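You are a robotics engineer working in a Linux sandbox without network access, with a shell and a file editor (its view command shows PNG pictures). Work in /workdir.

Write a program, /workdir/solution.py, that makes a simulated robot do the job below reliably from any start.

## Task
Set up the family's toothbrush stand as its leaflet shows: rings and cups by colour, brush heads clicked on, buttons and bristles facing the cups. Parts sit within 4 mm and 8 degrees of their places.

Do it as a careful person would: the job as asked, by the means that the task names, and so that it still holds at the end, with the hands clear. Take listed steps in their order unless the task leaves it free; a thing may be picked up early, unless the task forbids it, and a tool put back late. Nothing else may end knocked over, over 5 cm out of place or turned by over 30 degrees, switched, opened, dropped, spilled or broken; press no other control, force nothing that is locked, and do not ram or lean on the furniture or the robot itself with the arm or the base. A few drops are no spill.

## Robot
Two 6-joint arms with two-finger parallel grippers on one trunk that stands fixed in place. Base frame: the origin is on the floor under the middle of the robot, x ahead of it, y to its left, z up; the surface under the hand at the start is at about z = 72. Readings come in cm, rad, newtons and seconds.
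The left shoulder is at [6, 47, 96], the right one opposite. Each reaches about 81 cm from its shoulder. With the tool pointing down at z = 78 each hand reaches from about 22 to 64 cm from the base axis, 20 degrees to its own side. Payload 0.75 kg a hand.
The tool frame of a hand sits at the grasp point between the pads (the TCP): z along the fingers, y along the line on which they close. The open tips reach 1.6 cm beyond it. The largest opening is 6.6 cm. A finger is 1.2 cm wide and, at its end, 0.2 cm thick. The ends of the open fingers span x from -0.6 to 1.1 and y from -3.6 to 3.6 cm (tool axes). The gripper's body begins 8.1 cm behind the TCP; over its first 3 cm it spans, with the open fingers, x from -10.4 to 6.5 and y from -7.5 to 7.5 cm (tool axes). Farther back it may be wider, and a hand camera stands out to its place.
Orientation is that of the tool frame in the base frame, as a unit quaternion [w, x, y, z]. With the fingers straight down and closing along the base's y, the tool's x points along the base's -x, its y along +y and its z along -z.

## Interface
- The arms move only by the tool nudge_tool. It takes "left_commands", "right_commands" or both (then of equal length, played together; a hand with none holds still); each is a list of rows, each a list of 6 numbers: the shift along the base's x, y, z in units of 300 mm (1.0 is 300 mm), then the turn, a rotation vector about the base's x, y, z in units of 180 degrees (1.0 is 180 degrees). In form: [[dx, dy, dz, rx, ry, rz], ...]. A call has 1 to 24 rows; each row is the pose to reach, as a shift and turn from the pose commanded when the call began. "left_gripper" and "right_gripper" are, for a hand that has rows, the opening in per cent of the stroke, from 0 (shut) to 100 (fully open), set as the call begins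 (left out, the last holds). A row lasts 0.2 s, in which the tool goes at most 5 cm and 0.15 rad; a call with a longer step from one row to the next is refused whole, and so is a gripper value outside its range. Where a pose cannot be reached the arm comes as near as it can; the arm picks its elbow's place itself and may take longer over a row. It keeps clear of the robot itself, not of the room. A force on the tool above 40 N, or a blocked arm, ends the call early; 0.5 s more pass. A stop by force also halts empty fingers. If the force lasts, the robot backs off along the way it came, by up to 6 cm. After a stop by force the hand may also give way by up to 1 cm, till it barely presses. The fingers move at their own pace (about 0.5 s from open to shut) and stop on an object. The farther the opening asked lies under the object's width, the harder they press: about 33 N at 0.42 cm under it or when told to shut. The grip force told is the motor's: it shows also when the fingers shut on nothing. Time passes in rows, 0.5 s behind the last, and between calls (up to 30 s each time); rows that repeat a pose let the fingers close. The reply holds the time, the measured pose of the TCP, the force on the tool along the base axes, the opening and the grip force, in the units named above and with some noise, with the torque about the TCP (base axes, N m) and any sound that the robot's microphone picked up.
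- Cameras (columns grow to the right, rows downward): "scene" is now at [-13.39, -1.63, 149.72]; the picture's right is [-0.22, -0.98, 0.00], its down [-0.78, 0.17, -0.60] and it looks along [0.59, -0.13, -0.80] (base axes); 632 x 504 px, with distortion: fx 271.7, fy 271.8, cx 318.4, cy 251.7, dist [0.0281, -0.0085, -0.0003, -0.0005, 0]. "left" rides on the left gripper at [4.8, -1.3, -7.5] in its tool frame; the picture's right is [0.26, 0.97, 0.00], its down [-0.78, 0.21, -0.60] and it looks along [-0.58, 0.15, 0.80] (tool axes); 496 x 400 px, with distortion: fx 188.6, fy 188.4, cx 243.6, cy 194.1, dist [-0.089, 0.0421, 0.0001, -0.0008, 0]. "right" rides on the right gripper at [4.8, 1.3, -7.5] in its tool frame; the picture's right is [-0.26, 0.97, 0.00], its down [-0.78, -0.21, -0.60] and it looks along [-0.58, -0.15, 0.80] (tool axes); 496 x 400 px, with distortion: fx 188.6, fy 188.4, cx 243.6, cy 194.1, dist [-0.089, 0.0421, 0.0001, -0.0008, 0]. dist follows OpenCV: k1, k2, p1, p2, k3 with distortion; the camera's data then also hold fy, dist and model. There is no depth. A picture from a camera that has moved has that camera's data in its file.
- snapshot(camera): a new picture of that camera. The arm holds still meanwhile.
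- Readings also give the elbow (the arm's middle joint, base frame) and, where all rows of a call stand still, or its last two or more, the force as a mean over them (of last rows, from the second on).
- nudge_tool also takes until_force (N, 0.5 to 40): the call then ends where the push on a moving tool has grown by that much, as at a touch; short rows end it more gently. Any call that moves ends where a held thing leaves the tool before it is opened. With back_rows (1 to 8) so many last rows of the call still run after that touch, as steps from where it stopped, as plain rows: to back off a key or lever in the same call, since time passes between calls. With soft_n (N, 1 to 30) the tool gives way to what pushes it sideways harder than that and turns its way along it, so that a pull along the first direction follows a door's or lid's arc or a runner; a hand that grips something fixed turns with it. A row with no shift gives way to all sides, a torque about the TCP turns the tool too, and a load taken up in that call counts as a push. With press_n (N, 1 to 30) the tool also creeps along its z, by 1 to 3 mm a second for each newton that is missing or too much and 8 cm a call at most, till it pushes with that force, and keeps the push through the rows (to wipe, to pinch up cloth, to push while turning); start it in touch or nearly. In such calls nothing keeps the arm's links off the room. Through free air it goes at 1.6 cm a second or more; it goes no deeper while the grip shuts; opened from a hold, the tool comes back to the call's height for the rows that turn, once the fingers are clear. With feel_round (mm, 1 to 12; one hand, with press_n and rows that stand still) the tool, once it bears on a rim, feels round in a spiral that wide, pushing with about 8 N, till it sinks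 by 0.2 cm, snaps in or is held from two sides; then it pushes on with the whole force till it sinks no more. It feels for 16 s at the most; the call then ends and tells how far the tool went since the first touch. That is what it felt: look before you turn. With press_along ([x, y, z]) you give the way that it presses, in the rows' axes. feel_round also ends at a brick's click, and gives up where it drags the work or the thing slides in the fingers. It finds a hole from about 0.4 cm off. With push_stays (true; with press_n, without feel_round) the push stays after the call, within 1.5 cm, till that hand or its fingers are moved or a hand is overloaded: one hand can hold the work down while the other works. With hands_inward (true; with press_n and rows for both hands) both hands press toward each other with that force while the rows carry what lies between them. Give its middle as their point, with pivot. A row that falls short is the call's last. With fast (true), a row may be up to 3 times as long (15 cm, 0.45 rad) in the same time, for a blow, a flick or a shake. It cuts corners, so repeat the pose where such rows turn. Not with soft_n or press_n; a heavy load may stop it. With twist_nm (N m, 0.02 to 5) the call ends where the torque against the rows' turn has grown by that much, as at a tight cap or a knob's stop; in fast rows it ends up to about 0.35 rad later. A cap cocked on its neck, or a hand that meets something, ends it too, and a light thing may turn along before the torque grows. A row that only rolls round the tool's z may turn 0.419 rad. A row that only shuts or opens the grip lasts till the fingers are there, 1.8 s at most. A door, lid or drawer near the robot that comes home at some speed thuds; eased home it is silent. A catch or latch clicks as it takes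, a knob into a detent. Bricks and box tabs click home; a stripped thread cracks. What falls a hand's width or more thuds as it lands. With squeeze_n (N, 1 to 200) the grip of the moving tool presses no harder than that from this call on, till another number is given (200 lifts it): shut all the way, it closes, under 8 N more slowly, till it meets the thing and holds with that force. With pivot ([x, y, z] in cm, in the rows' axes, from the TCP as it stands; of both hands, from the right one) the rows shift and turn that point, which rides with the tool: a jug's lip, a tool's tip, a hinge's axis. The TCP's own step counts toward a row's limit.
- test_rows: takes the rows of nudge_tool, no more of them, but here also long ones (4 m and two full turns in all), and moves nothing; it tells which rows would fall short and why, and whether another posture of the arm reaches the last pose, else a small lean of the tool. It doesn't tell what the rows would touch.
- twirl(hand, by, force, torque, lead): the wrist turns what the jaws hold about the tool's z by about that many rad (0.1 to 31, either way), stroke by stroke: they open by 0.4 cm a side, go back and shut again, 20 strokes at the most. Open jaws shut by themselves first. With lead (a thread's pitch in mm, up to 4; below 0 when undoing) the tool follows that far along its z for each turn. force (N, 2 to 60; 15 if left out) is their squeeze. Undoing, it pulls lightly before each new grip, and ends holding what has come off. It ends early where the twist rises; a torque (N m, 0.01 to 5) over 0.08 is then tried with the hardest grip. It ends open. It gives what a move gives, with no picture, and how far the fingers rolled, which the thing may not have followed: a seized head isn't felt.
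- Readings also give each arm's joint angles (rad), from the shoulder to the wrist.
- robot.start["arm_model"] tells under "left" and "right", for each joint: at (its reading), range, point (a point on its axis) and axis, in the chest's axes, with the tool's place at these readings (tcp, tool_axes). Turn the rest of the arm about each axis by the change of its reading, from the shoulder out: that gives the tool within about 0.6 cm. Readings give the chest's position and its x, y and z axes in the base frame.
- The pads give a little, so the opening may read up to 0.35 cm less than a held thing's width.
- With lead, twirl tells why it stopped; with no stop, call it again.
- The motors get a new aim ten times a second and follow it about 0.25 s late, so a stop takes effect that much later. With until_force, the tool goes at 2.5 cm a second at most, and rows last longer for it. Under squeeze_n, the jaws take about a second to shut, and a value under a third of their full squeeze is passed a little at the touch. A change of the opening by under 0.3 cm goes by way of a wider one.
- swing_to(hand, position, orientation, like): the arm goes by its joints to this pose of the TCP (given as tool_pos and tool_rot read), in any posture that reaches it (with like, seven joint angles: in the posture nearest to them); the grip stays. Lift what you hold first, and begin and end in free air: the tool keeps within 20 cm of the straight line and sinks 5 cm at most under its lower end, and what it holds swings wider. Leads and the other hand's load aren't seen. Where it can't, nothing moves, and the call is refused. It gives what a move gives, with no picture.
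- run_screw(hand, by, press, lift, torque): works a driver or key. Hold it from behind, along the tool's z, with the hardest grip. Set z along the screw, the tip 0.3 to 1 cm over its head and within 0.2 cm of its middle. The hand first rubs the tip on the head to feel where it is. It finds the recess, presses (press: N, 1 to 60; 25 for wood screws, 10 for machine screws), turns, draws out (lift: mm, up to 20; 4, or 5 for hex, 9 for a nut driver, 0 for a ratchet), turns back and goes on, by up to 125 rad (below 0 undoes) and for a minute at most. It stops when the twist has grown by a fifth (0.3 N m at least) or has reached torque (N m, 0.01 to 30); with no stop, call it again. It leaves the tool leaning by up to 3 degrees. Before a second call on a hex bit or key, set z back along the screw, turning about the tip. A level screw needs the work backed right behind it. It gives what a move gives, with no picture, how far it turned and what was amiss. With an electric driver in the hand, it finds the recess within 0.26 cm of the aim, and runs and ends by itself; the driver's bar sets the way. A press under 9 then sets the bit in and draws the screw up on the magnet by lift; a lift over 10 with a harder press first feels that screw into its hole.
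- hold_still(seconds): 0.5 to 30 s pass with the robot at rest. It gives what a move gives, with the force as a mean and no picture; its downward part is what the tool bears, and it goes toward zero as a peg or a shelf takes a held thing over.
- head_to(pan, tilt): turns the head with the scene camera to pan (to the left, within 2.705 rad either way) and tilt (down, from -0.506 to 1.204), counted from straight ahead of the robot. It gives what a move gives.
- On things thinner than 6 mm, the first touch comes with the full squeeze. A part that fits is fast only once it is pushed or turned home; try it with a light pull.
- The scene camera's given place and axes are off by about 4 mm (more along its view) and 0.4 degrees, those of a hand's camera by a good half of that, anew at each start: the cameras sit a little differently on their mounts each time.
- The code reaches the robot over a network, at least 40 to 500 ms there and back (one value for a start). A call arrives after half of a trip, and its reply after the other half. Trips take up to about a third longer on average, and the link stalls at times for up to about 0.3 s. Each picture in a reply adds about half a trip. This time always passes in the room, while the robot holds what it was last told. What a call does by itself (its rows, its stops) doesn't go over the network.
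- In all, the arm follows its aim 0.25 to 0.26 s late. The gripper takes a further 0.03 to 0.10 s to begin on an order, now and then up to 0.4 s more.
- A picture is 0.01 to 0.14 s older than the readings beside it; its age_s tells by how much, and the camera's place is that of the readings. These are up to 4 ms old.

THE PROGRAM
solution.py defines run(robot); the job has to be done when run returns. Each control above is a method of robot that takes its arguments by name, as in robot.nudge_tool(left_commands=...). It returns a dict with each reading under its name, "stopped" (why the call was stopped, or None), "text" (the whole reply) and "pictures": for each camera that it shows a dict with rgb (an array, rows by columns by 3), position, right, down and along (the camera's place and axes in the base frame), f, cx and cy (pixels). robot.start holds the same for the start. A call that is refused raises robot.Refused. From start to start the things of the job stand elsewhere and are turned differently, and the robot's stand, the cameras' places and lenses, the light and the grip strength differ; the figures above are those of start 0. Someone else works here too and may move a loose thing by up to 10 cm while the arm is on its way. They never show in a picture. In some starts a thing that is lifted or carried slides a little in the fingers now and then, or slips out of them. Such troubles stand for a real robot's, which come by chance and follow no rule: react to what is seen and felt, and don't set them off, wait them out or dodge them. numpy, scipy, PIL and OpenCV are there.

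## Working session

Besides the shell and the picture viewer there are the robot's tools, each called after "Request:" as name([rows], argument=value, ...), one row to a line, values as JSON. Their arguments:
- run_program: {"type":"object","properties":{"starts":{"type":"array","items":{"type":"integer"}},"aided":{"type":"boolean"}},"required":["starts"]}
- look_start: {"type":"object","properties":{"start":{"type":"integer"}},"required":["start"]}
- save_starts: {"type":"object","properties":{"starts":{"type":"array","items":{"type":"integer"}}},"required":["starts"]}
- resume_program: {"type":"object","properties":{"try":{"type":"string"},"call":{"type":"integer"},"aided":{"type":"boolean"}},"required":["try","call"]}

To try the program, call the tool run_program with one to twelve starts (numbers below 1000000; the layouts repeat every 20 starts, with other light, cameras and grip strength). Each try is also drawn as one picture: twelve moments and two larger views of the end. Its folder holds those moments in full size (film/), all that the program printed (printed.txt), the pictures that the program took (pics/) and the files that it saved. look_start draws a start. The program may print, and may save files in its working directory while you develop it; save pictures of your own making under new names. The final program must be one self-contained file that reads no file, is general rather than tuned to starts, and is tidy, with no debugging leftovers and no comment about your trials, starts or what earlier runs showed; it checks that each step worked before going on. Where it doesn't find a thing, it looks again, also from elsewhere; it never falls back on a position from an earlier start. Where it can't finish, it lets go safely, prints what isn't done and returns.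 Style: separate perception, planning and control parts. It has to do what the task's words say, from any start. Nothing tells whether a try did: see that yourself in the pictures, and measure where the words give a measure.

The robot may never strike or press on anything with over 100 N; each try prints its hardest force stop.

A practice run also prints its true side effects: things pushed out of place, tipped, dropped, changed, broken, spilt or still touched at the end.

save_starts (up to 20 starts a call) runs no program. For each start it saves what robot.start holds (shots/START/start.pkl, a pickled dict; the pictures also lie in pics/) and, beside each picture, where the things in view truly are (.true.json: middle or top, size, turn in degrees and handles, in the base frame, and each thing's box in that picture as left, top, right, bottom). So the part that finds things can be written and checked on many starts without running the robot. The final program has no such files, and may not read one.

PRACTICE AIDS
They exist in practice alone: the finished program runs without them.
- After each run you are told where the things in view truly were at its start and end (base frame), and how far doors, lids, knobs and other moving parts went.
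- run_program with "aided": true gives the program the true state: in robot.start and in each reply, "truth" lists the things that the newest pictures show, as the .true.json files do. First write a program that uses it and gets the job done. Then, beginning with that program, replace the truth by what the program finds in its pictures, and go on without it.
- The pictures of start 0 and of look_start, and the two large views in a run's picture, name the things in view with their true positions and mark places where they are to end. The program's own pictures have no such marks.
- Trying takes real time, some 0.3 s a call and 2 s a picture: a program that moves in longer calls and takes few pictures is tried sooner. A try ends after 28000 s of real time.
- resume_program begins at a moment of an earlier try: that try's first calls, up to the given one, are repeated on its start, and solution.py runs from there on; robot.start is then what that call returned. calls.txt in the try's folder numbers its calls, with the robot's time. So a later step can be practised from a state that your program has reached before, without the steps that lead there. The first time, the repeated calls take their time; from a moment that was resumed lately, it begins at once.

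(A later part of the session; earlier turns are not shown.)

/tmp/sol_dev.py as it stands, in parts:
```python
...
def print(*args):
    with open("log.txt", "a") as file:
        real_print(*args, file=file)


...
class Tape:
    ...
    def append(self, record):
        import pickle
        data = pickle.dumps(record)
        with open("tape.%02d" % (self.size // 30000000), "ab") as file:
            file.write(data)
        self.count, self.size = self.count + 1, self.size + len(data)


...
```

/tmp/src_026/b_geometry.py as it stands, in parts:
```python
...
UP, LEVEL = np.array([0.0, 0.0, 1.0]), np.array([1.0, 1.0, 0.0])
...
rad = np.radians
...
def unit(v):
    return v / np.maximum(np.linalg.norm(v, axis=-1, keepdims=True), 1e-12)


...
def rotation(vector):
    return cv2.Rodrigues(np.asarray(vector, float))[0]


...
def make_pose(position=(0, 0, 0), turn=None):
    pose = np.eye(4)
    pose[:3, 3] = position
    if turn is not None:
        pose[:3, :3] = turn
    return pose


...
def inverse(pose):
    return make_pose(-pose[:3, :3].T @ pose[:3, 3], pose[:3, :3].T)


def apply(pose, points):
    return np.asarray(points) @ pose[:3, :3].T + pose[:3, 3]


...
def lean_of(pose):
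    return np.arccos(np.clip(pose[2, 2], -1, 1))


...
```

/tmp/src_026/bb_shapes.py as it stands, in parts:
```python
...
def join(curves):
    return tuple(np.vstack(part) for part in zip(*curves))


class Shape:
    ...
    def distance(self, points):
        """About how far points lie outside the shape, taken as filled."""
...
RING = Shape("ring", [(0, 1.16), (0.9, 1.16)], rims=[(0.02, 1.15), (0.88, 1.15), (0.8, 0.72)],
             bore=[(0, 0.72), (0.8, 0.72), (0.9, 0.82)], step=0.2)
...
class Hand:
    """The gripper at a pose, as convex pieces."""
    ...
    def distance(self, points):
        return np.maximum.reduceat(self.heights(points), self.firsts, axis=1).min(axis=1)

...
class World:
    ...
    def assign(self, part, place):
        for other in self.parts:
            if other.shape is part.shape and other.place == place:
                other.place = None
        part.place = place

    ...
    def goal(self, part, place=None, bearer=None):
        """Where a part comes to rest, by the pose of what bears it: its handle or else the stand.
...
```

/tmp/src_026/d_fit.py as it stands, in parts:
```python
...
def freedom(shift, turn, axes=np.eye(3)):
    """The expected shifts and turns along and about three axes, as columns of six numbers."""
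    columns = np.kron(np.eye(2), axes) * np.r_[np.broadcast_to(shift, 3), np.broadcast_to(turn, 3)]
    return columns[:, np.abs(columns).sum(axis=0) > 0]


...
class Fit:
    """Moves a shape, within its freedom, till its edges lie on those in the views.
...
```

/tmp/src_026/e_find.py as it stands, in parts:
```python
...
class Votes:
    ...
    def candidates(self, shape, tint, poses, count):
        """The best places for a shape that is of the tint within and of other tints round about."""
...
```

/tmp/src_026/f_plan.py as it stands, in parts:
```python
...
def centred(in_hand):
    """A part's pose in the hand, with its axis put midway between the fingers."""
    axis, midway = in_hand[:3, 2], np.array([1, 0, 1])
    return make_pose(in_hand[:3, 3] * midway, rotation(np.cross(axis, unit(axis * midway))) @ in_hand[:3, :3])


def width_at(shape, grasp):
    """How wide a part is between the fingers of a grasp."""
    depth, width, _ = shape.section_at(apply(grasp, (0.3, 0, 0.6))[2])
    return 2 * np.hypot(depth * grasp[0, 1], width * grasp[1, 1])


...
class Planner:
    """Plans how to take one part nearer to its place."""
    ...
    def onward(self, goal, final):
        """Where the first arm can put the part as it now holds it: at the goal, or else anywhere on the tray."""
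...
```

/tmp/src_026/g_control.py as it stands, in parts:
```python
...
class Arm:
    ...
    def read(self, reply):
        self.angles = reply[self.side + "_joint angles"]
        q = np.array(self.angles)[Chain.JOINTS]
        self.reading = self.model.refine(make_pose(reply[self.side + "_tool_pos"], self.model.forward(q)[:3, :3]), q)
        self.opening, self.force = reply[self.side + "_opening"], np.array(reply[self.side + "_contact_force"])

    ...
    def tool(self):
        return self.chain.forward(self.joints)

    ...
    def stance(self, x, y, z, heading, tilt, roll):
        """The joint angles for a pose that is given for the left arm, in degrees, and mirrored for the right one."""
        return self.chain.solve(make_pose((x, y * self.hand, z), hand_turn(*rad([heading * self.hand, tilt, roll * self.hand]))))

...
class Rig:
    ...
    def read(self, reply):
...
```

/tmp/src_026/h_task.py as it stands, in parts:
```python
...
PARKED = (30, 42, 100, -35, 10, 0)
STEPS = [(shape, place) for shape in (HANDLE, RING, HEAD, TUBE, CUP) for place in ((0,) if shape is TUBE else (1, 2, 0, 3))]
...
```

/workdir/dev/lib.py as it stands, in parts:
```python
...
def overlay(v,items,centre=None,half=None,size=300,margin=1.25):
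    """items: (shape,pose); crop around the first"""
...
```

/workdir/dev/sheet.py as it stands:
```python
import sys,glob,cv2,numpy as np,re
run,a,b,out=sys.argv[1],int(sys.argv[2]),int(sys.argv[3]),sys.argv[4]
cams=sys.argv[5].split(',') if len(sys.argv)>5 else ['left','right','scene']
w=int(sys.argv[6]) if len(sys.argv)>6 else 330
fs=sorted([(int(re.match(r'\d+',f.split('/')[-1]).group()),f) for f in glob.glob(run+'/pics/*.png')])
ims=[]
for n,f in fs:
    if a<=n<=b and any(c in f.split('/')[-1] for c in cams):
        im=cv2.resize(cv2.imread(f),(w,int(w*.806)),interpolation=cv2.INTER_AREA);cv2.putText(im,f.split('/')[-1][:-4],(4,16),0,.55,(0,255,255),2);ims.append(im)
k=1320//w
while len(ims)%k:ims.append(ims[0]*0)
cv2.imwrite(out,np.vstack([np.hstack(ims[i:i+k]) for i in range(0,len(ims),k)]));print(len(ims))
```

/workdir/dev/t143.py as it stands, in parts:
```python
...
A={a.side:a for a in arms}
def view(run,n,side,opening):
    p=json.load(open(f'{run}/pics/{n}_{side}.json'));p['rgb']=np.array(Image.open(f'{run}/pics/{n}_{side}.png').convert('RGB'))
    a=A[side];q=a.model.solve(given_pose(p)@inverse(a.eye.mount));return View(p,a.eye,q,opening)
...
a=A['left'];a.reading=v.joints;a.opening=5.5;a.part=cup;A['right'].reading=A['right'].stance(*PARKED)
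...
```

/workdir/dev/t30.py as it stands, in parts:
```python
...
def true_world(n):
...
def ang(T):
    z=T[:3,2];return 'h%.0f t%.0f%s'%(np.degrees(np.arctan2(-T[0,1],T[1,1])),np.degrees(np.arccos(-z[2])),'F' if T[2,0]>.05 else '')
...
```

View /tmp/a.png

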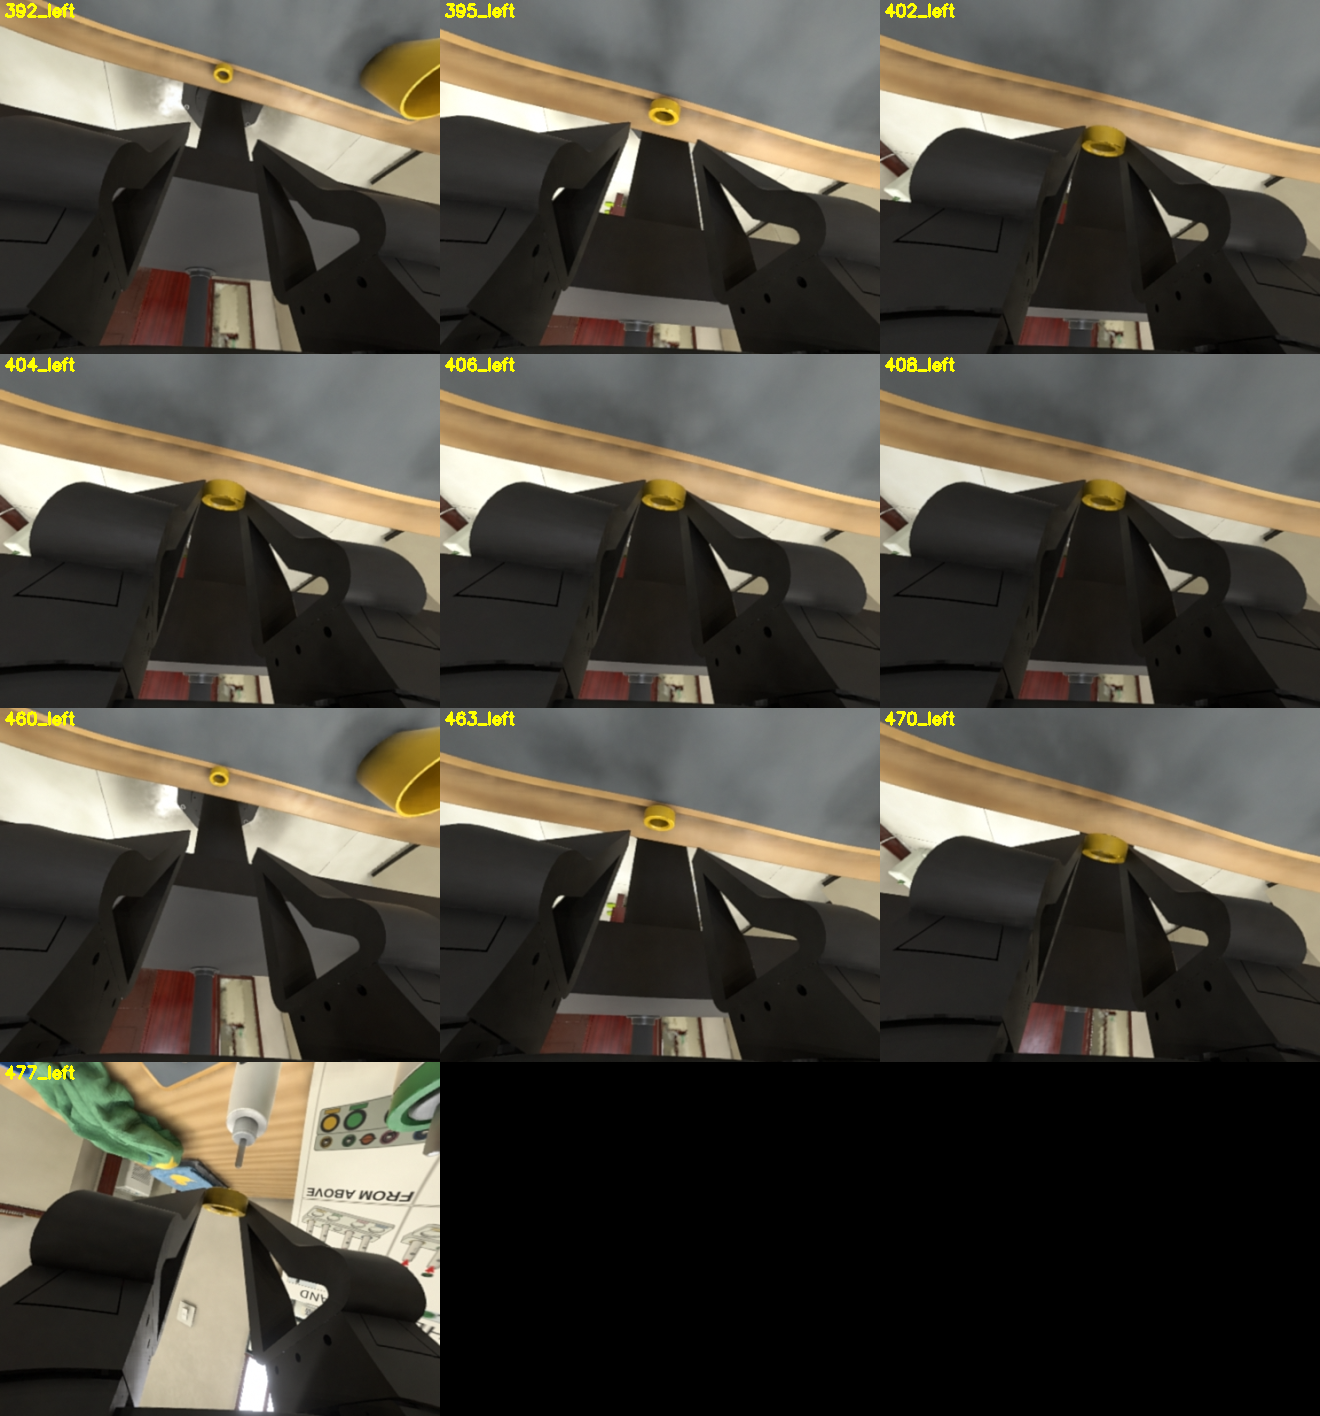

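```bash
cd /workdir; export OMP_NUM_THREADS=1 OPENBLAS_NUM_THREADS=1; cat > dev/t144.py <<'E'
exec(open('/workdir/dev/t143.py').read().split("run='runs")[0])
run='runs/026_start219';w=true_world(19)
for shape,place in STEPS[:7]:
    p=candidates(w,shape,place)[0];w.assign(p,place);p.pose=w.goal(p);p.seated=True
ring=candidates(w,RING,3)[0];a=A['left'];A['right'].reading=A['right'].stance(*PARKED);ims=[]
for n in (402,470):
    v=view(run,n,'left',1.25);tool=v.tool;print(n,'tool tilt',ang(tool))
    across=tool[:3,1];upward=unit(UP-across*across[2]);axes=np.c_[np.cross(across,upward),across,upward];pivot=apply(tool,(0.3,0,0.6))
    res=[]
    for lean in range(-60,61,10):
        mid=apply(tool,(0.3,0,1.3));pose=make_pose(mid,rotation(across*rad(lean)))@make_pose(-RING.middle)
        f=Fit(RING,pose,[v],freedom((0.15,0.1,0.3),(0.012,0.06,0.012),axes));res.append(f)
        ih=inverse(tool)@f.pose
        print('  ',lean,'%.2f n %d'%(f.support,f.count),'lean %.0f'%np.degrees(lean_of(f.pose)),'mid',apply(ih,RING.middle).round(2),'axis',ih[:3,2].round(2),end=' ')
        a.reading=v.joints;a.opening=1.25;a.part=ring;a.in_hand=ih;ring.pose=f.pose
        plan=Planner(w,[a],ring).onward(w.goal(ring,3),True);g=inverse(centred(ih))
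        print(plan and (plan.final,round(plan.cost,1),ang(plan.goal@plan.place.grasp)),'pen %.2f'%Hand(g,width_at(RING,g)).distance(RING.cloud).min(),'w %.2f'%width_at(RING,g))
    res.sort(key=lambda f:-f.support);ims+=[overlay(v,[(RING,f.pose)],margin=1.6) for f in res[:4]]
cv2.imwrite('/tmp/a.png',np.vstack([np.hstack(ims[:4]),np.hstack(ims[4:8])]))
E
python3 dev/t144.py; grep -n "^RING" -B2 -A4 src/bb_shapes.py; grep -n "def section_at" -A8 src/bb_shapes.py
```

```text
402 tool tilt h179 t13
   -60 0.25 n 30 lean 61 mid [0.33 0.05 1.38] axis [ 0.75  0.06 -0.66] (True, np.float64(2.9), 'h149 t49F') pen -0.01 w 2.32
   -50 0.23 n 31 lean 53 mid [0.28 0.07 1.6 ] axis [ 0.65  0.06 -0.76] None pen -0.01 w 2.32
   -40 0.31 n 35 lean 39 mid [0.27 0.06 1.78] axis [ 0.45  0.07 -0.89] (False, np.float64(3.0), 'h139 t27F') pen -0.01 w 2.32
   -30 0.30 n 31 lean 35 mid [ 0.37 -0.    1.36] axis [ 0.38  0.06 -0.92] None pen -0.01 w 2.32
   -20 0.19 n 41 lean 19 mid [0.5  0.06 1.55] axis [ 0.11  0.06 -0.99] (False, np.float64(4.9), 'h139 t6F') pen -0.01 w 2.32
   -10 0.17 n 40 lean 15 mid [ 0.54 -0.02  1.5 ] axis [ 0.04  0.06 -1.  ] (False, np.float64(1.2), 'h69 t2') pen -0.01 w 2.32
   0 0.28 n 30 lean 9 mid [0.34 0.13 1.66] axis [-0.36  0.06 -0.93] (False, np.float64(3.3), 'h-111 t21') pen -0.01 w 2.32
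   10 0.35 n 30 lean 15 mid [0.45 0.09 1.42] axis [-0.46  0.06 -0.89] (False, np.float64(3.3), 'h-111 t27') pen -0.01 w 2.32
   20 0.45 n 30 lean 25 mid [0.49 0.17 1.67] axis [-0.61  0.07 -0.79] (False, np.float64(2.9), 'h-101 t38') pen -0.01 w 2.32
   30 0.50 n 28 lean 29 mid [0.66 0.17 1.31] axis [-0.67  0.06 -0.74] (False, np.float64(4.9), 'h-111 t42') pen -0.01 w 2.32
   40 0.54 n 10 lean 47 mid [0.27 0.   1.25] axis [-0.86  0.06 -0.51] (True, np.float64(3.0), 'h-21 t59') pen -0.01 w 2.32
   50 0.39 n 6 lean 50 mid [0.31 0.   1.31] axis [-0.89  0.06 -0.46] (True, np.float64(2.8), 'h-21 t63') pen -0.01 w 2.32
   60 0.44 n 9 lean 60 mid [0.07 0.03 0.87] axis [-0.95  0.06 -0.3 ] (True, np.float64(3.6), 'h-21 t73') pen -0.01 w 2.32
470 tool tilt h-179 t19
   -60 0.19 n 42 lean 60 mid [0.65 0.12 1.68] axis [ 0.66  0.05 -0.75] None pen 0.02 w 2.32
   -50 0.14 n 41 lean 50 mid [0.48 0.06 1.68] axis [ 0.52  0.06 -0.85] None pen -0.01 w 2.32
   -40 0.28 n 32 lean 41 mid [ 0.36 -0.04  1.36] axis [ 0.38  0.05 -0.92] None pen -0.01 w 2.32
   -30 0.10 n 44 lean 31 mid [0.54 0.   1.78] axis [ 0.21  0.05 -0.98] (False, np.float64(2.8), 'h141 t12F') pen -0.01 w 2.32
   -20 0.18 n 43 lean 18 mid [0.54 0.14 1.78] axis [-0.02  0.05 -1.  ] (False, np.float64(1.4), 'h141 t1') pen -0.01 w 2.32
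   -10 0.16 n 43 lean 12 mid [0.62 0.01 1.67] axis [-0.12  0.05 -0.99] (False, np.float64(8.9), 'h-49 t7') pen -0.01 w 2.32
   0 0.23 n 22 lean 1 mid [ 0.09 -0.09  1.04] axis [-0.34  0.05 -0.94] None pen -0.01 w 2.32
   10 0.30 n 29 lean 16 mid [0.47 0.09 1.61] axis [-0.57  0.06 -0.82] (False, np.float64(3.5), 'h-99 t35') pen -0.01 w 2.32
   20 0.46 n 29 lean 26 mid [0.6  0.16 1.62] axis [-0.7   0.05 -0.71] (False, np.float64(8.6), 'h-119 t45') pen -0.01 w 2.32
   30 0.46 n 29 lean 27 mid [0.64 0.16 1.54] axis [-0.72  0.05 -0.69] (True, np.float64(5.1), 'h-39 t46') pen -0.01 w 2.32
   40 0.53 n 10 lean 42 mid [ 0.37 -0.    1.41] axis [-0.87  0.05 -0.49] (True, np.float64(2.9), 'h-29 t61') pen -0.01 w 2.32
   50 0.41 n 10 lean 51 mid [0.07 0.01 0.94] axis [-0.94  0.05 -0.35] (True, np.float64(3.3), 'h-19 t70') pen -0.01 w 2.32
   60 0.45 n 10 lean 56 mid [0.02 0.03 0.86] axis [-0.96  0.05 -0.26] (True, np.float64(4.0), 'h-19 t75') pen -0.01 w 2.32
189-                          (NECK_TOP - 0.1, 0.69), (NECK_TOP, 0.55), (NECK_TOP + 0.01, 0.18), (14.4, 0.18)],
190-               rims=[(0.03, 1.26), (SHOULDER - 0.03, 1.19), (SHOULDER + 0.02, 0.69), (NECK_TOP - 0.03, 0.63)], mark=BUTTON)
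191:RING = Shape("ring", [(0, 1.16), (0.9, 1.16)], rims=[(0.02, 1.15), (0.88, 1.15), (0.8, 0.72)],
192-             bore=[(0, 0.72), (0.8, 0.72), (0.9, 0.82)], step=0.2)
193-HEAD = Shape("head", [(0, 0.69), (1.85, 0.69), (3, 0.54), (4.1, 0.33), (5.3, 0.29), (5.5, 0.8, 0.6, 0.5), (7.3, 0.8, 0.6, 0.5),
194-                      (7.6, 0.25)], rims=[(0.02, 0.68)], step=0.2, plain=(0, 5.3), mark=BRISTLES)
195-TUBE = Shape("tube", [(0, 1.5), (CAP, 1.5), (4, 1.42, 1.56, 0), (8, 0.92, 1.9, 0), (12.7, 0.1, 2.25, 0)],
49:    def section_at(self, z):
50-        return [np.interp(z, self.sections[:, 0], self.sections[:, i]) for i in (1, 2, 3)]
51-
52-    def skin(self, heights, count):
53-        angle = np.arange(count) * 2 * np.pi / count
54-        depth, width, offset = (v[:, None] for v in self.section_at(np.asarray(heights)))
55-        x, y = offset + depth * np.cos(angle), width * np.sin(angle)
56-        return np.stack([x, y, np.asarray(heights)[:, None] + 0 * x], -1).reshape(-1, 3)
57-
```

View /tmp/a.png

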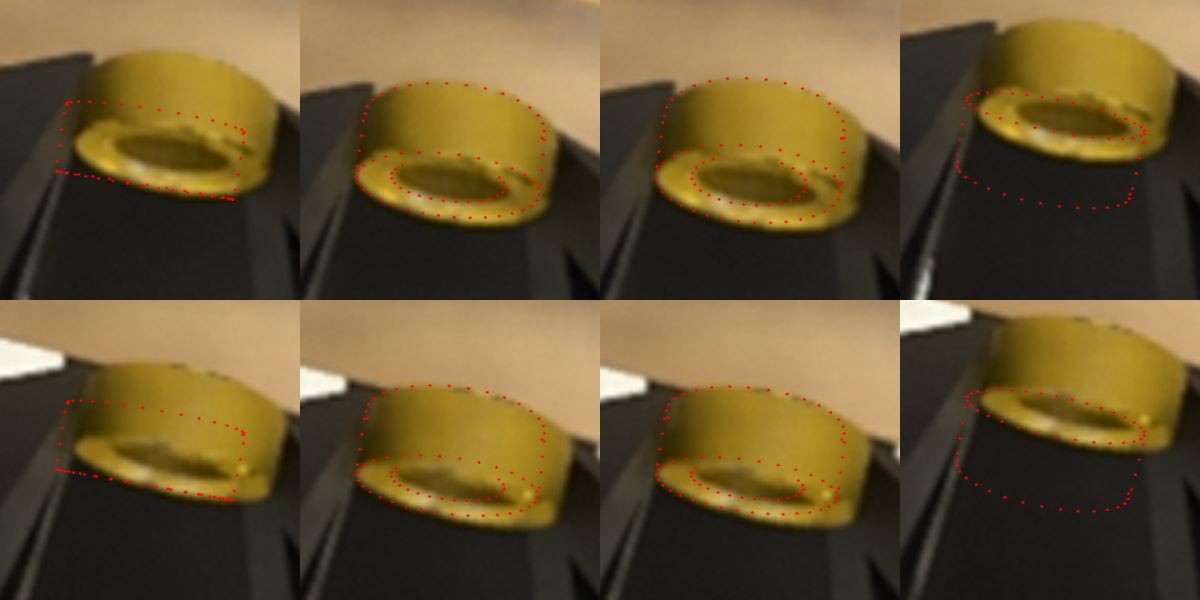

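```bash
cd /workdir; export OMP_NUM_THREADS=1 OPENBLAS_NUM_THREADS=1; cat > dev/t145.py <<'E'
exec(open('/workdir/dev/t143.py').read().split("run='runs")[0])
run='runs/026_start219';w=true_world(19)
for shape,place in STEPS[:7]:
    p=candidates(w,shape,place)[0];w.assign(p,place);p.pose=w.goal(p);p.seated=True
ring=candidates(w,RING,3)[0];a=A['left'];A['right'].reading=A['right'].stance(*PARKED)
v=view(run,402,'left',2.2);tool=v.tool
across=tool[:3,1];upward=unit(UP-across*across[2]);axes=np.c_[np.cross(across,upward),across,upward];pivot=apply(tool,(0.3,0,0.6))
for lean in range(-10,61,10):
    mid=apply(tool,(0.3,0,1.3));pose=make_pose(mid,rotation(across*rad(lean)))@make_pose(-RING.middle)
    f=Fit(RING,pose,[v],freedom((0.15,0.1,0.3),(0.012,0.06,0.012),axes));ih=inverse(tool)@f.pose
    print('  ',lean,'%.2f n %d'%(f.support,f.count),'lean %.0f'%np.degrees(lean_of(f.pose)),'mid',apply(ih,RING.middle).round(2),'axis',ih[:3,2].round(2))
a.reading=v.joints;a.opening=2.2;a.part=ring
for tilt in (13,25,40,55,70):
    row=[]
    for x,z in itertools.product((0,.3,.6),(1.0,1.3,1.6)):
        a.in_hand=make_pose((x,0,z),rotation([0,np.pi+rad(tilt),0]))@make_pose(-RING.middle);ring.pose=a.tool@a.in_hand
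        plan=Planner(w,[a],ring).onward(w.goal(ring,3),True);row.append('-' if not plan else 'G' if plan.final else 's')
    print(tilt,a.in_hand[:3,2].round(2),' '.join(row))
E
python3 dev/t145.py; python3 dev/sheet.py runs/026_start216 574 600 /tmp/a1.png left,right 264; python3 dev/sheet.py runs/026_start216 640 648 /tmp/a2.png left,right 264;python3 dev/sheet.py runs/026_start216 741 770 /tmp/a3.png left,right 264; python3 dev/sheet.py runs/026_start216 810 826 /tmp/a4.png left,right 264;python3 dev/sheet.py runs/026_start216 868 890 /tmp/a5.png left,right 264;python3 -c "
import cv2,numpy as np
cv2.imwrite('/tmp/a.png',np.vstack([cv2.imread('/tmp/a%d.png'%i) for i in (1,2,3,4,5)]))"
```

```text
   -10 0.13 n 61 lean 12 mid [ 0.53 -0.1   1.53] axis [-0.    0.06 -1.  ]
   0 0.15 n 55 lean 2 mid [0.36 0.04 1.34] axis [-0.25  0.06 -0.97]
   10 0.33 n 52 lean 17 mid [0.55 0.11 1.19] axis [-0.49  0.07 -0.87]
   20 0.56 n 51 lean 28 mid [0.63 0.2  1.37] axis [-0.64  0.05 -0.76]
   30 0.58 n 48 lean 29 mid [0.67 0.19 1.29] axis [-0.67  0.05 -0.74]
   40 0.36 n 26 lean 47 mid [ 0.27 -0.    1.26] axis [-0.86  0.06 -0.5 ]
   50 0.38 n 27 lean 49 mid [ 0.41 -0.    1.51] axis [-0.87  0.07 -0.48]
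   60 0.33 n 25 lean 62 mid [0.1  0.03 0.89] axis [-0.96  0.07 -0.26]
13 [-0.22  0.   -0.97] - - s - s s - s s
25 [-0.42  0.   -0.91] - - s - - s - s s
40 [-0.64  0.   -0.77] - - - - - s - s s
55 [-0.82  0.   -0.57] G G G G G G G G G
70 [-0.94  0.   -0.34] G G G G G G G G G
10
5
10
5
10
```

View /tmp/a.png

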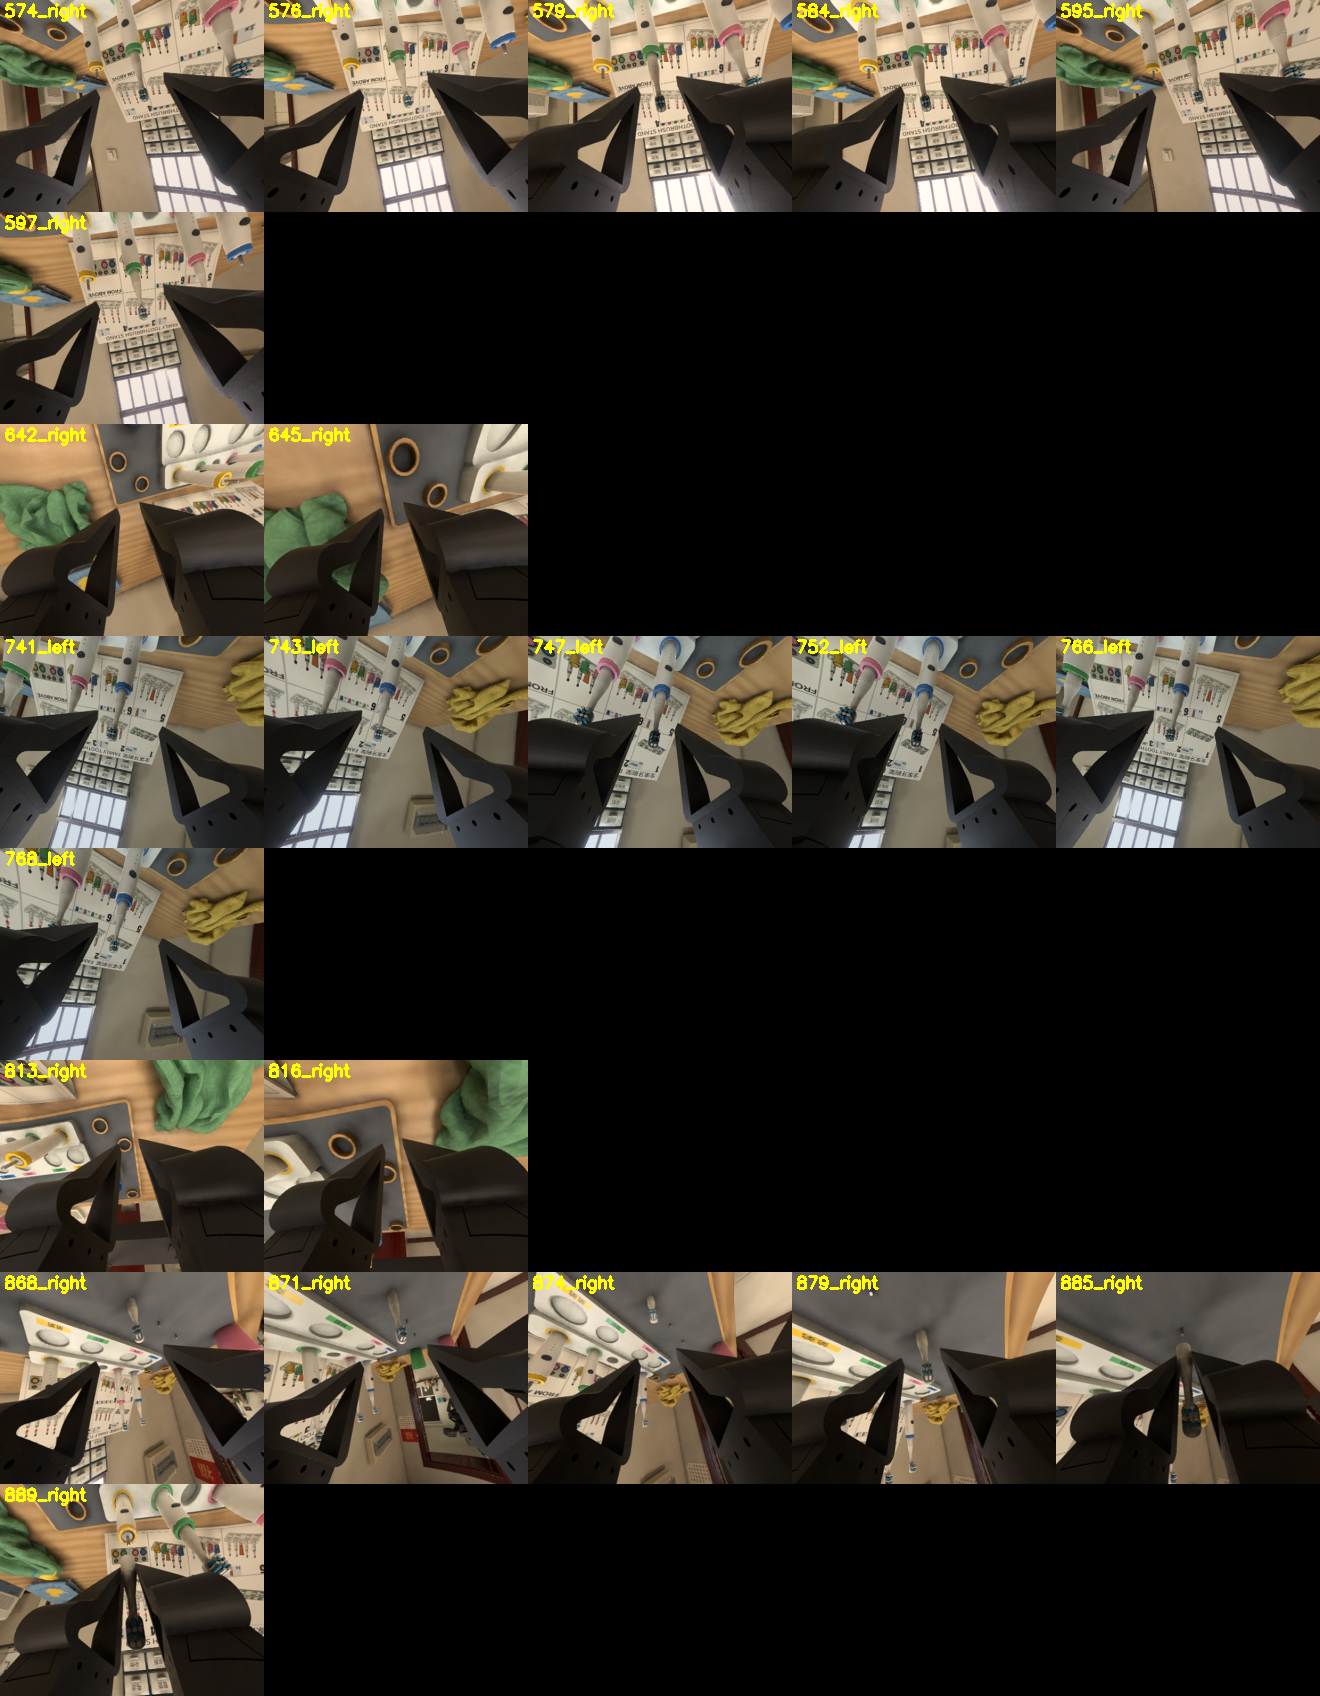

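Request:
save_starts(starts=[216])

```text
shots/216: start.pkl, pics/000_scene.true.json, pics/000_right.true.json, pics/000_left.true.json
```

```bash
cd /workdir; sed -n 1,148p src/e_find.py; sed -n '/^class Flanks/,$p' src/e_find.py
```

```text
# ======================================================================================
# Perception: finding the stand and the parts
# ======================================================================================

def balance_colours(views):
    """Sets each eye's gain so that the tray's grey mat looks the same to all."""
    middle = np.array([(x, y, 72.5) for x in range(32, 52) for y in range(-18, 19)], float)
    for eye in {view.eye for view in views}:
        rgb = np.vstack([sample(v.rgb, v.project(middle[v.sees(middle)])) for v in views if v.eye is eye]).astype(float)
        grey = rgb[(rgb[:, 0] < 1.08 * rgb[:, 2]) & (np.ptp(rgb, axis=1) < 0.25 * rgb[:, 1]) & (rgb[:, 1] > 55)]
        if len(grey) > 50:
            darker = grey[grey[:, 1] < 1.25 * np.percentile(grey[:, 1], 35)]
            eye.gain = np.array([108, 113, 118]) / darker[:, 1].mean() / np.median(darker / darker[:, 1:2], axis=0)


def resting(shape, turn):
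    """The pose in which a shape, turned about so, rests on the level z = 0 with its middle over the origin."""
    across = np.cross(UP, turn[:, 2])
    turns = [rotation(across * pitch) @ turn for pitch in rad(np.arange(-8, 9))]
    turn = min(turns, key=lambda t: t[2] @ shape.middle - (shape.cloud @ t[2]).min())
    return make_pose(np.r_[-turn[:2] @ shape.middle, -(shape.cloud @ turn[2]).min()], turn)


def contrast(within, round_about):
    return within / within.sum() - round_about / round_about.sum()


class Votes:
    """For each cell of a grid over the table, the share of the views that see each tint there."""

    CELL = 0.45

    def __init__(self, views, floor, layers):
        """floor gives the height of the lowest layer at the grid's points."""
        x, y = np.meshgrid(np.arange(18, 82, self.CELL), np.arange(-58, 54, self.CELL), indexing="ij")
        self.base = np.stack([x, y, 0 * x], -1)
        self.base[..., 2] = floor(self.base)
        self.cells = self.base + UP * self.CELL * np.arange(layers)[:, None, None, None]
        counts = np.zeros((len(TINTS),) + self.cells.shape[:3], np.uint8)
        for view in views:
            tints = np.array([view.tints_at(layer) for layer in self.cells])
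            for index, count in enumerate(counts):
                count += tints == index
        self.seen = len(views) - counts[0]
        self.shares = {name: count / (self.seen + np.float32(0.7)) for name, count in zip(TINTS, counts)}

    def match(self, tint, kernel):
        return sum(cv2.filter2D(layer, -1, weights, borderType=cv2.BORDER_REPLICATE)
                   for layer, weights in zip(self.shares[tint], kernel) if weights.any())

    def offsets(self, reach, layers):
        steps = np.arange(-int(reach / self.CELL), int(reach / self.CELL) + 1) * self.CELL
        z, x, y = np.meshgrid(np.arange(layers) * self.CELL, steps, steps, indexing="ij")
        return np.stack([x, y, z], -1)

    def candidates(self, shape, tint, poses, count):
        """The best places for a shape that is of the tint within and of other tints round about."""
        scores = []
        for pose in poses:
            local = apply(inverse(pose), self.offsets(shape.extent + 1.5, len(self.cells)) + UP * self.CELL)
            distance = shape.distance(local)
            within = (distance < 0.02) & (local[..., 2] > shape.plain[0]) & (local[..., 2] < shape.plain[1])
            round_about = (distance > 0.45) & (distance < 1.2)
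            if shape is RING and pose[2, 2] > 0.9:
                within &= distance > -0.6
                round_about[2:] = False
            scores.append(self.match(tint, contrast(within, round_about)))
        best, which = np.max(scores, axis=0), np.argmax(scores, axis=0)
        peaks = np.argwhere(best >= cv2.dilate(best, np.ones((7, 7))))
        peaks = sorted(map(tuple, peaks), key=lambda cell: -best[cell])[:count]
        return [(best[cell], shifted(poses[which[cell]], self.base[cell] - UP * self.CELL)) for cell in peaks]

    def forget(self, part):
        near = np.linalg.norm(self.base[..., :2] - part.middle[:2], axis=-1) < part.shape.extent + 1
        cells = np.zeros(self.seen.shape, bool)
        cells[:, near] = part.distance(self.cells[:, near]) < 0.6
        self.shares[part.colour][cells] = 0

    def clutter(self, world):
        """Points on what else stands about: holders on the tray, cloths beside it and the leaflet behind it."""
        inside, local = world.inside_tray(self.base), apply(inverse(world.stand), self.base)
        holders = (self.shares["wood"][1] > 0.5) & (inside > 1.2) & ~world.on_stand(self.base, 1.0)
        cloths = (sum(self.shares[tint][2] for tint in COLOURS) > 0.72) & (inside < -1)
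        leaflet = (self.shares["pale"][1] > 0.7) & (inside < -2) & (local[..., 0] > 5) & (np.abs(local[..., 1]) < 20)
        for part in world.known():
            cloths &= part.distance(self.cells[2]) > 2
            leaflet &= part.distance(self.cells[1]) > 1.5
        leaflet = cv2.morphologyEx(leaflet.astype(np.uint8), cv2.MORPH_OPEN, np.ones((1, 9))) > 0
        leaflet &= ~np.roll(leaflet, 1, axis=0)
        lean = UP + 0.2 * world.stand[:3, 0]
        points = np.vstack([self.cells[1][holders], self.cells[5][cloths]] + [self.base[leaflet] + lean * z for z in range(22)])
        return points[np.unique(np.floor(points / 0.9), axis=0, return_index=True)[1]]


def find_stand(world, views):
    """Finds the stand by its rows of coloured labels and socket rims, and then the tray's outline."""
    votes = Votes(views, lambda points: 71.0, 15)
    x, y, _ = np.moveaxis(votes.offsets(3.5, 1)[0], -1, 0)
    label, rim, marks = np.maximum(np.abs(x) - 0.6, np.abs(y) - 2.2), np.abs(np.hypot(x, y) - 1.77) - 0.2, []
    for colour, place in zip(COLOURS, STAND.PLACES):
        for edge, ahead, lift in ((label, STAND.LABELS, 0), (rim, 0, 2)):
            kernel = contrast(edge < 0, (edge > 0.4) & (edge < 1))
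            answer = [cv2.filter2D(layer, -1, kernel) for layer in votes.shares[colour][lift:lift + 13]]
            marks.append((np.array([ahead, place, 0]), np.sqrt(np.maximum(answer, 0))))
    best = (0, None)
    for yaw in rad(np.arange(-36, 37, 2)):
        score = np.mean([np.roll(answer, np.rint(-rotation(UP * yaw) @ spot / votes.CELL).astype(int)[:2], axis=(1, 2))
                         for spot, answer in marks], axis=0)
        cell = np.unravel_index(score.argmax(), score.shape)
        if score[cell] > best[0]:
            best = score[cell], upright(votes.cells[cell] - UP * STAND.DECK, yaw)
    fit = Fit(STAND, best[1], views, freedom(0.3, (0, 0, 0.025))) if best[0] > 0.2 else None
    print("stand", best[0], fit and fit.support)  #DBG
    if not fit or fit.support < 0.3:
        raise Trouble("the stand wasn't found")
    world.stand = fit.pose
    votes = Votes(views, lambda points: world.stand[2, 3] + STAND.TRAY, 1)
    mat = (votes.shares["mat"][0] > 0.3) | world.on_stand(votes.base)
    mat = cv2.morphologyEx(mat.astype(np.uint8), cv2.MORPH_OPEN, np.ones((5, 5)))
    _, regions, sizes, _ = cv2.connectedComponentsWithStats(mat)
    local = apply(inverse(world.stand), votes.base[regions == 1 + sizes[1:, cv2.CC_STAT_AREA].argmax()])
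    low, high = np.percentile(local, [0.3, 99.7], axis=0)
    world.tray, world.tray_size = world.stand @ make_pose((low + high) / 2), (high - low)[:2] / 2 + 1.15


def best_views(views, pose, shape, screens, count=7):
    points = apply(pose, shape.cloud[::max(1, len(shape.cloud) // 20)])
    worth = [v.sees(points, screens).mean() * v.focal / np.linalg.norm(v.position - points.mean(axis=0)) for v in views]
    return [views[i] for i in np.argsort(worth)[::-1][:count] if worth[i] > 0]


def screens_near(world, pose, *but):
    return [world] + [p for p in world.known(*but) if np.linalg.norm((p.middle - pose[:3, 3])[:2]) < 16]


def find_front(fit, shape, views, screens, least):
    """Turns a fit to the shape's mark, if the views show it at least so well."""
    if shape.mark and fit.count:
        turned, fit.mark = turn_to_mark(shape, fit.pose, [fit.aligned(view) for view in views], screens)
        if fit.mark > least:
            fit.pose = turned
    return fit


def perches(world, shape, pose):
    """Other poses that a part found about at pose may have: at the tray's edge, a ring may lean on it or lie beside it."""
class Flanks:
    """How well one view shows edges along both sides of a rod that runs through each of some points."""

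    def __init__(self, view, points, radius):
        grey = cv2.GaussianBlur(view.rgb.mean(axis=2, dtype=np.float32), (0, 0), 1.0)
        self.gradient = np.dstack([cv2.Scharr(grey, cv2.CV_32F, dx, 1 - dx, scale=1 / 32) for dx in (1, 0)])
        self.seen = view.sees(points) & (np.linalg.norm(points - view.position, axis=1) < view.focal / 4)
        points = points[self.seen]
        self.pixels, self.rays = view.project(points), unit(points - view.position)
        self.slopes = np.stack([view.project(points + radius * axis) - self.pixels for axis in np.eye(3)], -1)

    def along(self, axis):
        way = unit(self.slopes @ axis)
        side = (self.slopes @ unit(np.cross(axis, self.rays))[..., None])[..., 0]
        gx, gy = np.moveaxis(sample(self.gradient, [self.pixels + side, self.pixels - side]), -1, 0)
        clean = np.maximum(np.abs(gy * way[:, 0] - gx * way[:, 1]) - 1.5 * np.abs(gx * way[:, 0] + gy * way[:, 1]) - 0.5, 0)
        strength = np.zeros(len(self.seen))
        strength[self.seen] = np.sqrt((clean / (clean + 3)).prod(axis=0))
        return strength


def fallen_handles(world, views, count):
    """Likely poses of a handle whose colour doesn't set it off, as on the stand, or that lies propped up on something."""
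    votes = Votes(views, lambda points: world.stand[2, 3] + STAND.TABLE + 1, 16)
    room = (votes.shares["pale"] > 0.45) & (votes.cells[..., 2] > world.ground(votes.base) + 0.7) & (world.inside_tray(votes.base) > -6)
    cells, points, options = np.argwhere(room), votes.cells[room], []
    flanks = [Flanks(view, points, HANDLE.radius) for view in views]
    answer = np.zeros(room.shape, np.float32)
    for heading in rad(np.arange(0, 180, 6)):
        way = rotation(UP * heading)[:, 0]
        answer[room] = sum(each.along(way) for each in flanks) / (sum(each.seen for each in flanks) + 1.0)
        hopeful = np.argsort(-answer[room])[:len(points) // 5]
        for axis in unit(way + UP * np.arange(-0.56, 0.6, 0.08)[:, None]):
            steps = np.rint(np.outer(np.arange(-5, 6), np.roll(axis, 1)) / votes.CELL).astype(int)
            scores = answer[tuple(np.clip(cells[hopeful, None] + steps, 0, np.array(room.shape) - 1).T)].mean(axis=0)
            options += [(scores[i], points[hopeful[i]], axis) for i in np.argsort(-scores)[:12]]
    for _ in range(count):
        if options:
            _, point, axis = max(options, key=lambda option: option[0])
            options = [o for o in options if abs(o[2] @ axis) < 0.96 or np.linalg.norm(np.cross(o[1] - point, axis)) > 1.2]
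            for way, offset in itertools.product((axis, -axis), (-1, 0, 1)):
                across = unit(np.cross(way, UP))
                yield make_pose(point - way * (SHOULDER / 2 + offset), np.c_[across, np.cross(way, across), way])


def apart(world, part, pose):
    """Whether no other part is known to be where this one would be."""
    return all(other.distance(apply(pose, part.shape.middle)) > 0 for other in world.known(part) if other is not world.bearer(part))


def weigh(world, part, score, pose, views):
    """How likely a part is about at a pose for which the colours give this score, and its fitted pose."""
    if score < 0.15:
        return 0, None
    fit = locate(world, part, pose, views)
    print("  cand", part, "%.2f sup %.2f mark %.2f n %d lean %.0f" % (score, fit.support, fit.mark, fit.count, np.degrees(lean_of(fit.pose))), fit.pose[:3, 3].round(1))  #DBG
    if fit.support < 0.3 or not apart(world, part, fit.pose):
        return 0, None
    return fit.merit + score / 2 - 0.2 * world.on_stand(pose[:3, 3]), fit.pose


def find_standing(world, part, votes, views):
    """The pose of a part that plainly stands on the tray or the table, or None."""
    options = votes.candidates(part.shape, part.colour, standing_poses(part.shape), 6)
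    fits = (weigh(world, part, score, pose, views) for score, pose in options if not world.on_stand(pose[:3, 3]))
    return next((pose for likelihood, pose in fits if likelihood > 0.65), None)


def find_anyhow(world, part, votes, views):
    """The likeliest pose of a part that may stand, lie or have dropped into its place, or None."""
    options = (votes.candidates(part.shape, part.colour, standing_poses(part.shape), 4)
               + votes.candidates(part.shape, part.colour, lying_poses(part.shape), 10))
    if world.has_place(part.shape, part.place):
        options.append((0.55, world.goal(part)))
    likelihood, pose = max((weigh(world, part, *option, views) for option in options), key=lambda fit: fit[0])
    return pose if likelihood > 0.52 else None


def find_fallen(world, part, votes, views):
    """The likeliest pose of a handle by its outline alone, or None."""
    fits = (locate(world, part, pose, views) for pose in (fallen_handles(world, views, 5) if part.shape is HANDLE else ()))
    fit = max((fit for fit in fits if apart(world, part, fit.pose)), key=lambda fit: fit.merit, default=None)
    return fit.pose if fit and fit.merit > 0.44 else None


def find_parts(world, views):
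    """Finds each loose part anew where it was or else anywhere, and notes what else is about."""
    for part in world.known():
        fit = locate(world, part, part.pose, views)
        print("  again", part, part.seated, "%.2f mark %.2f n %d" % (fit.support, fit.mark, fit.count))  #DBG
        if part.seated and fit.count > 60 and fit.support < 0.22:
            world.unseat(part)
        if not part.seated and fit.merit > 0.42 + 0.08 * world.on_stand(part.pose[:3, 3]):
            part.pose = fit.pose
        elif not part.seated:
            part.pose, part.faint, part.clicked, part.studied = None, False, False, False
    votes = Votes(views, lambda points: world.ground(points) + Votes.CELL, 34)
    for part in world.known():
        votes.forget(part)
    for find, shape in itertools.product((find_standing, find_anyhow, find_fallen), (CUP, TUBE, HANDLE, HEAD, RING)):
        for part in world.parts:
            if part.shape is shape and part.pose is None:
                part.pose = find(world, part, votes, views)
                if part.pose is not None:
                    votes.forget(part)
    world.clutter = votes.clutter(world)
```

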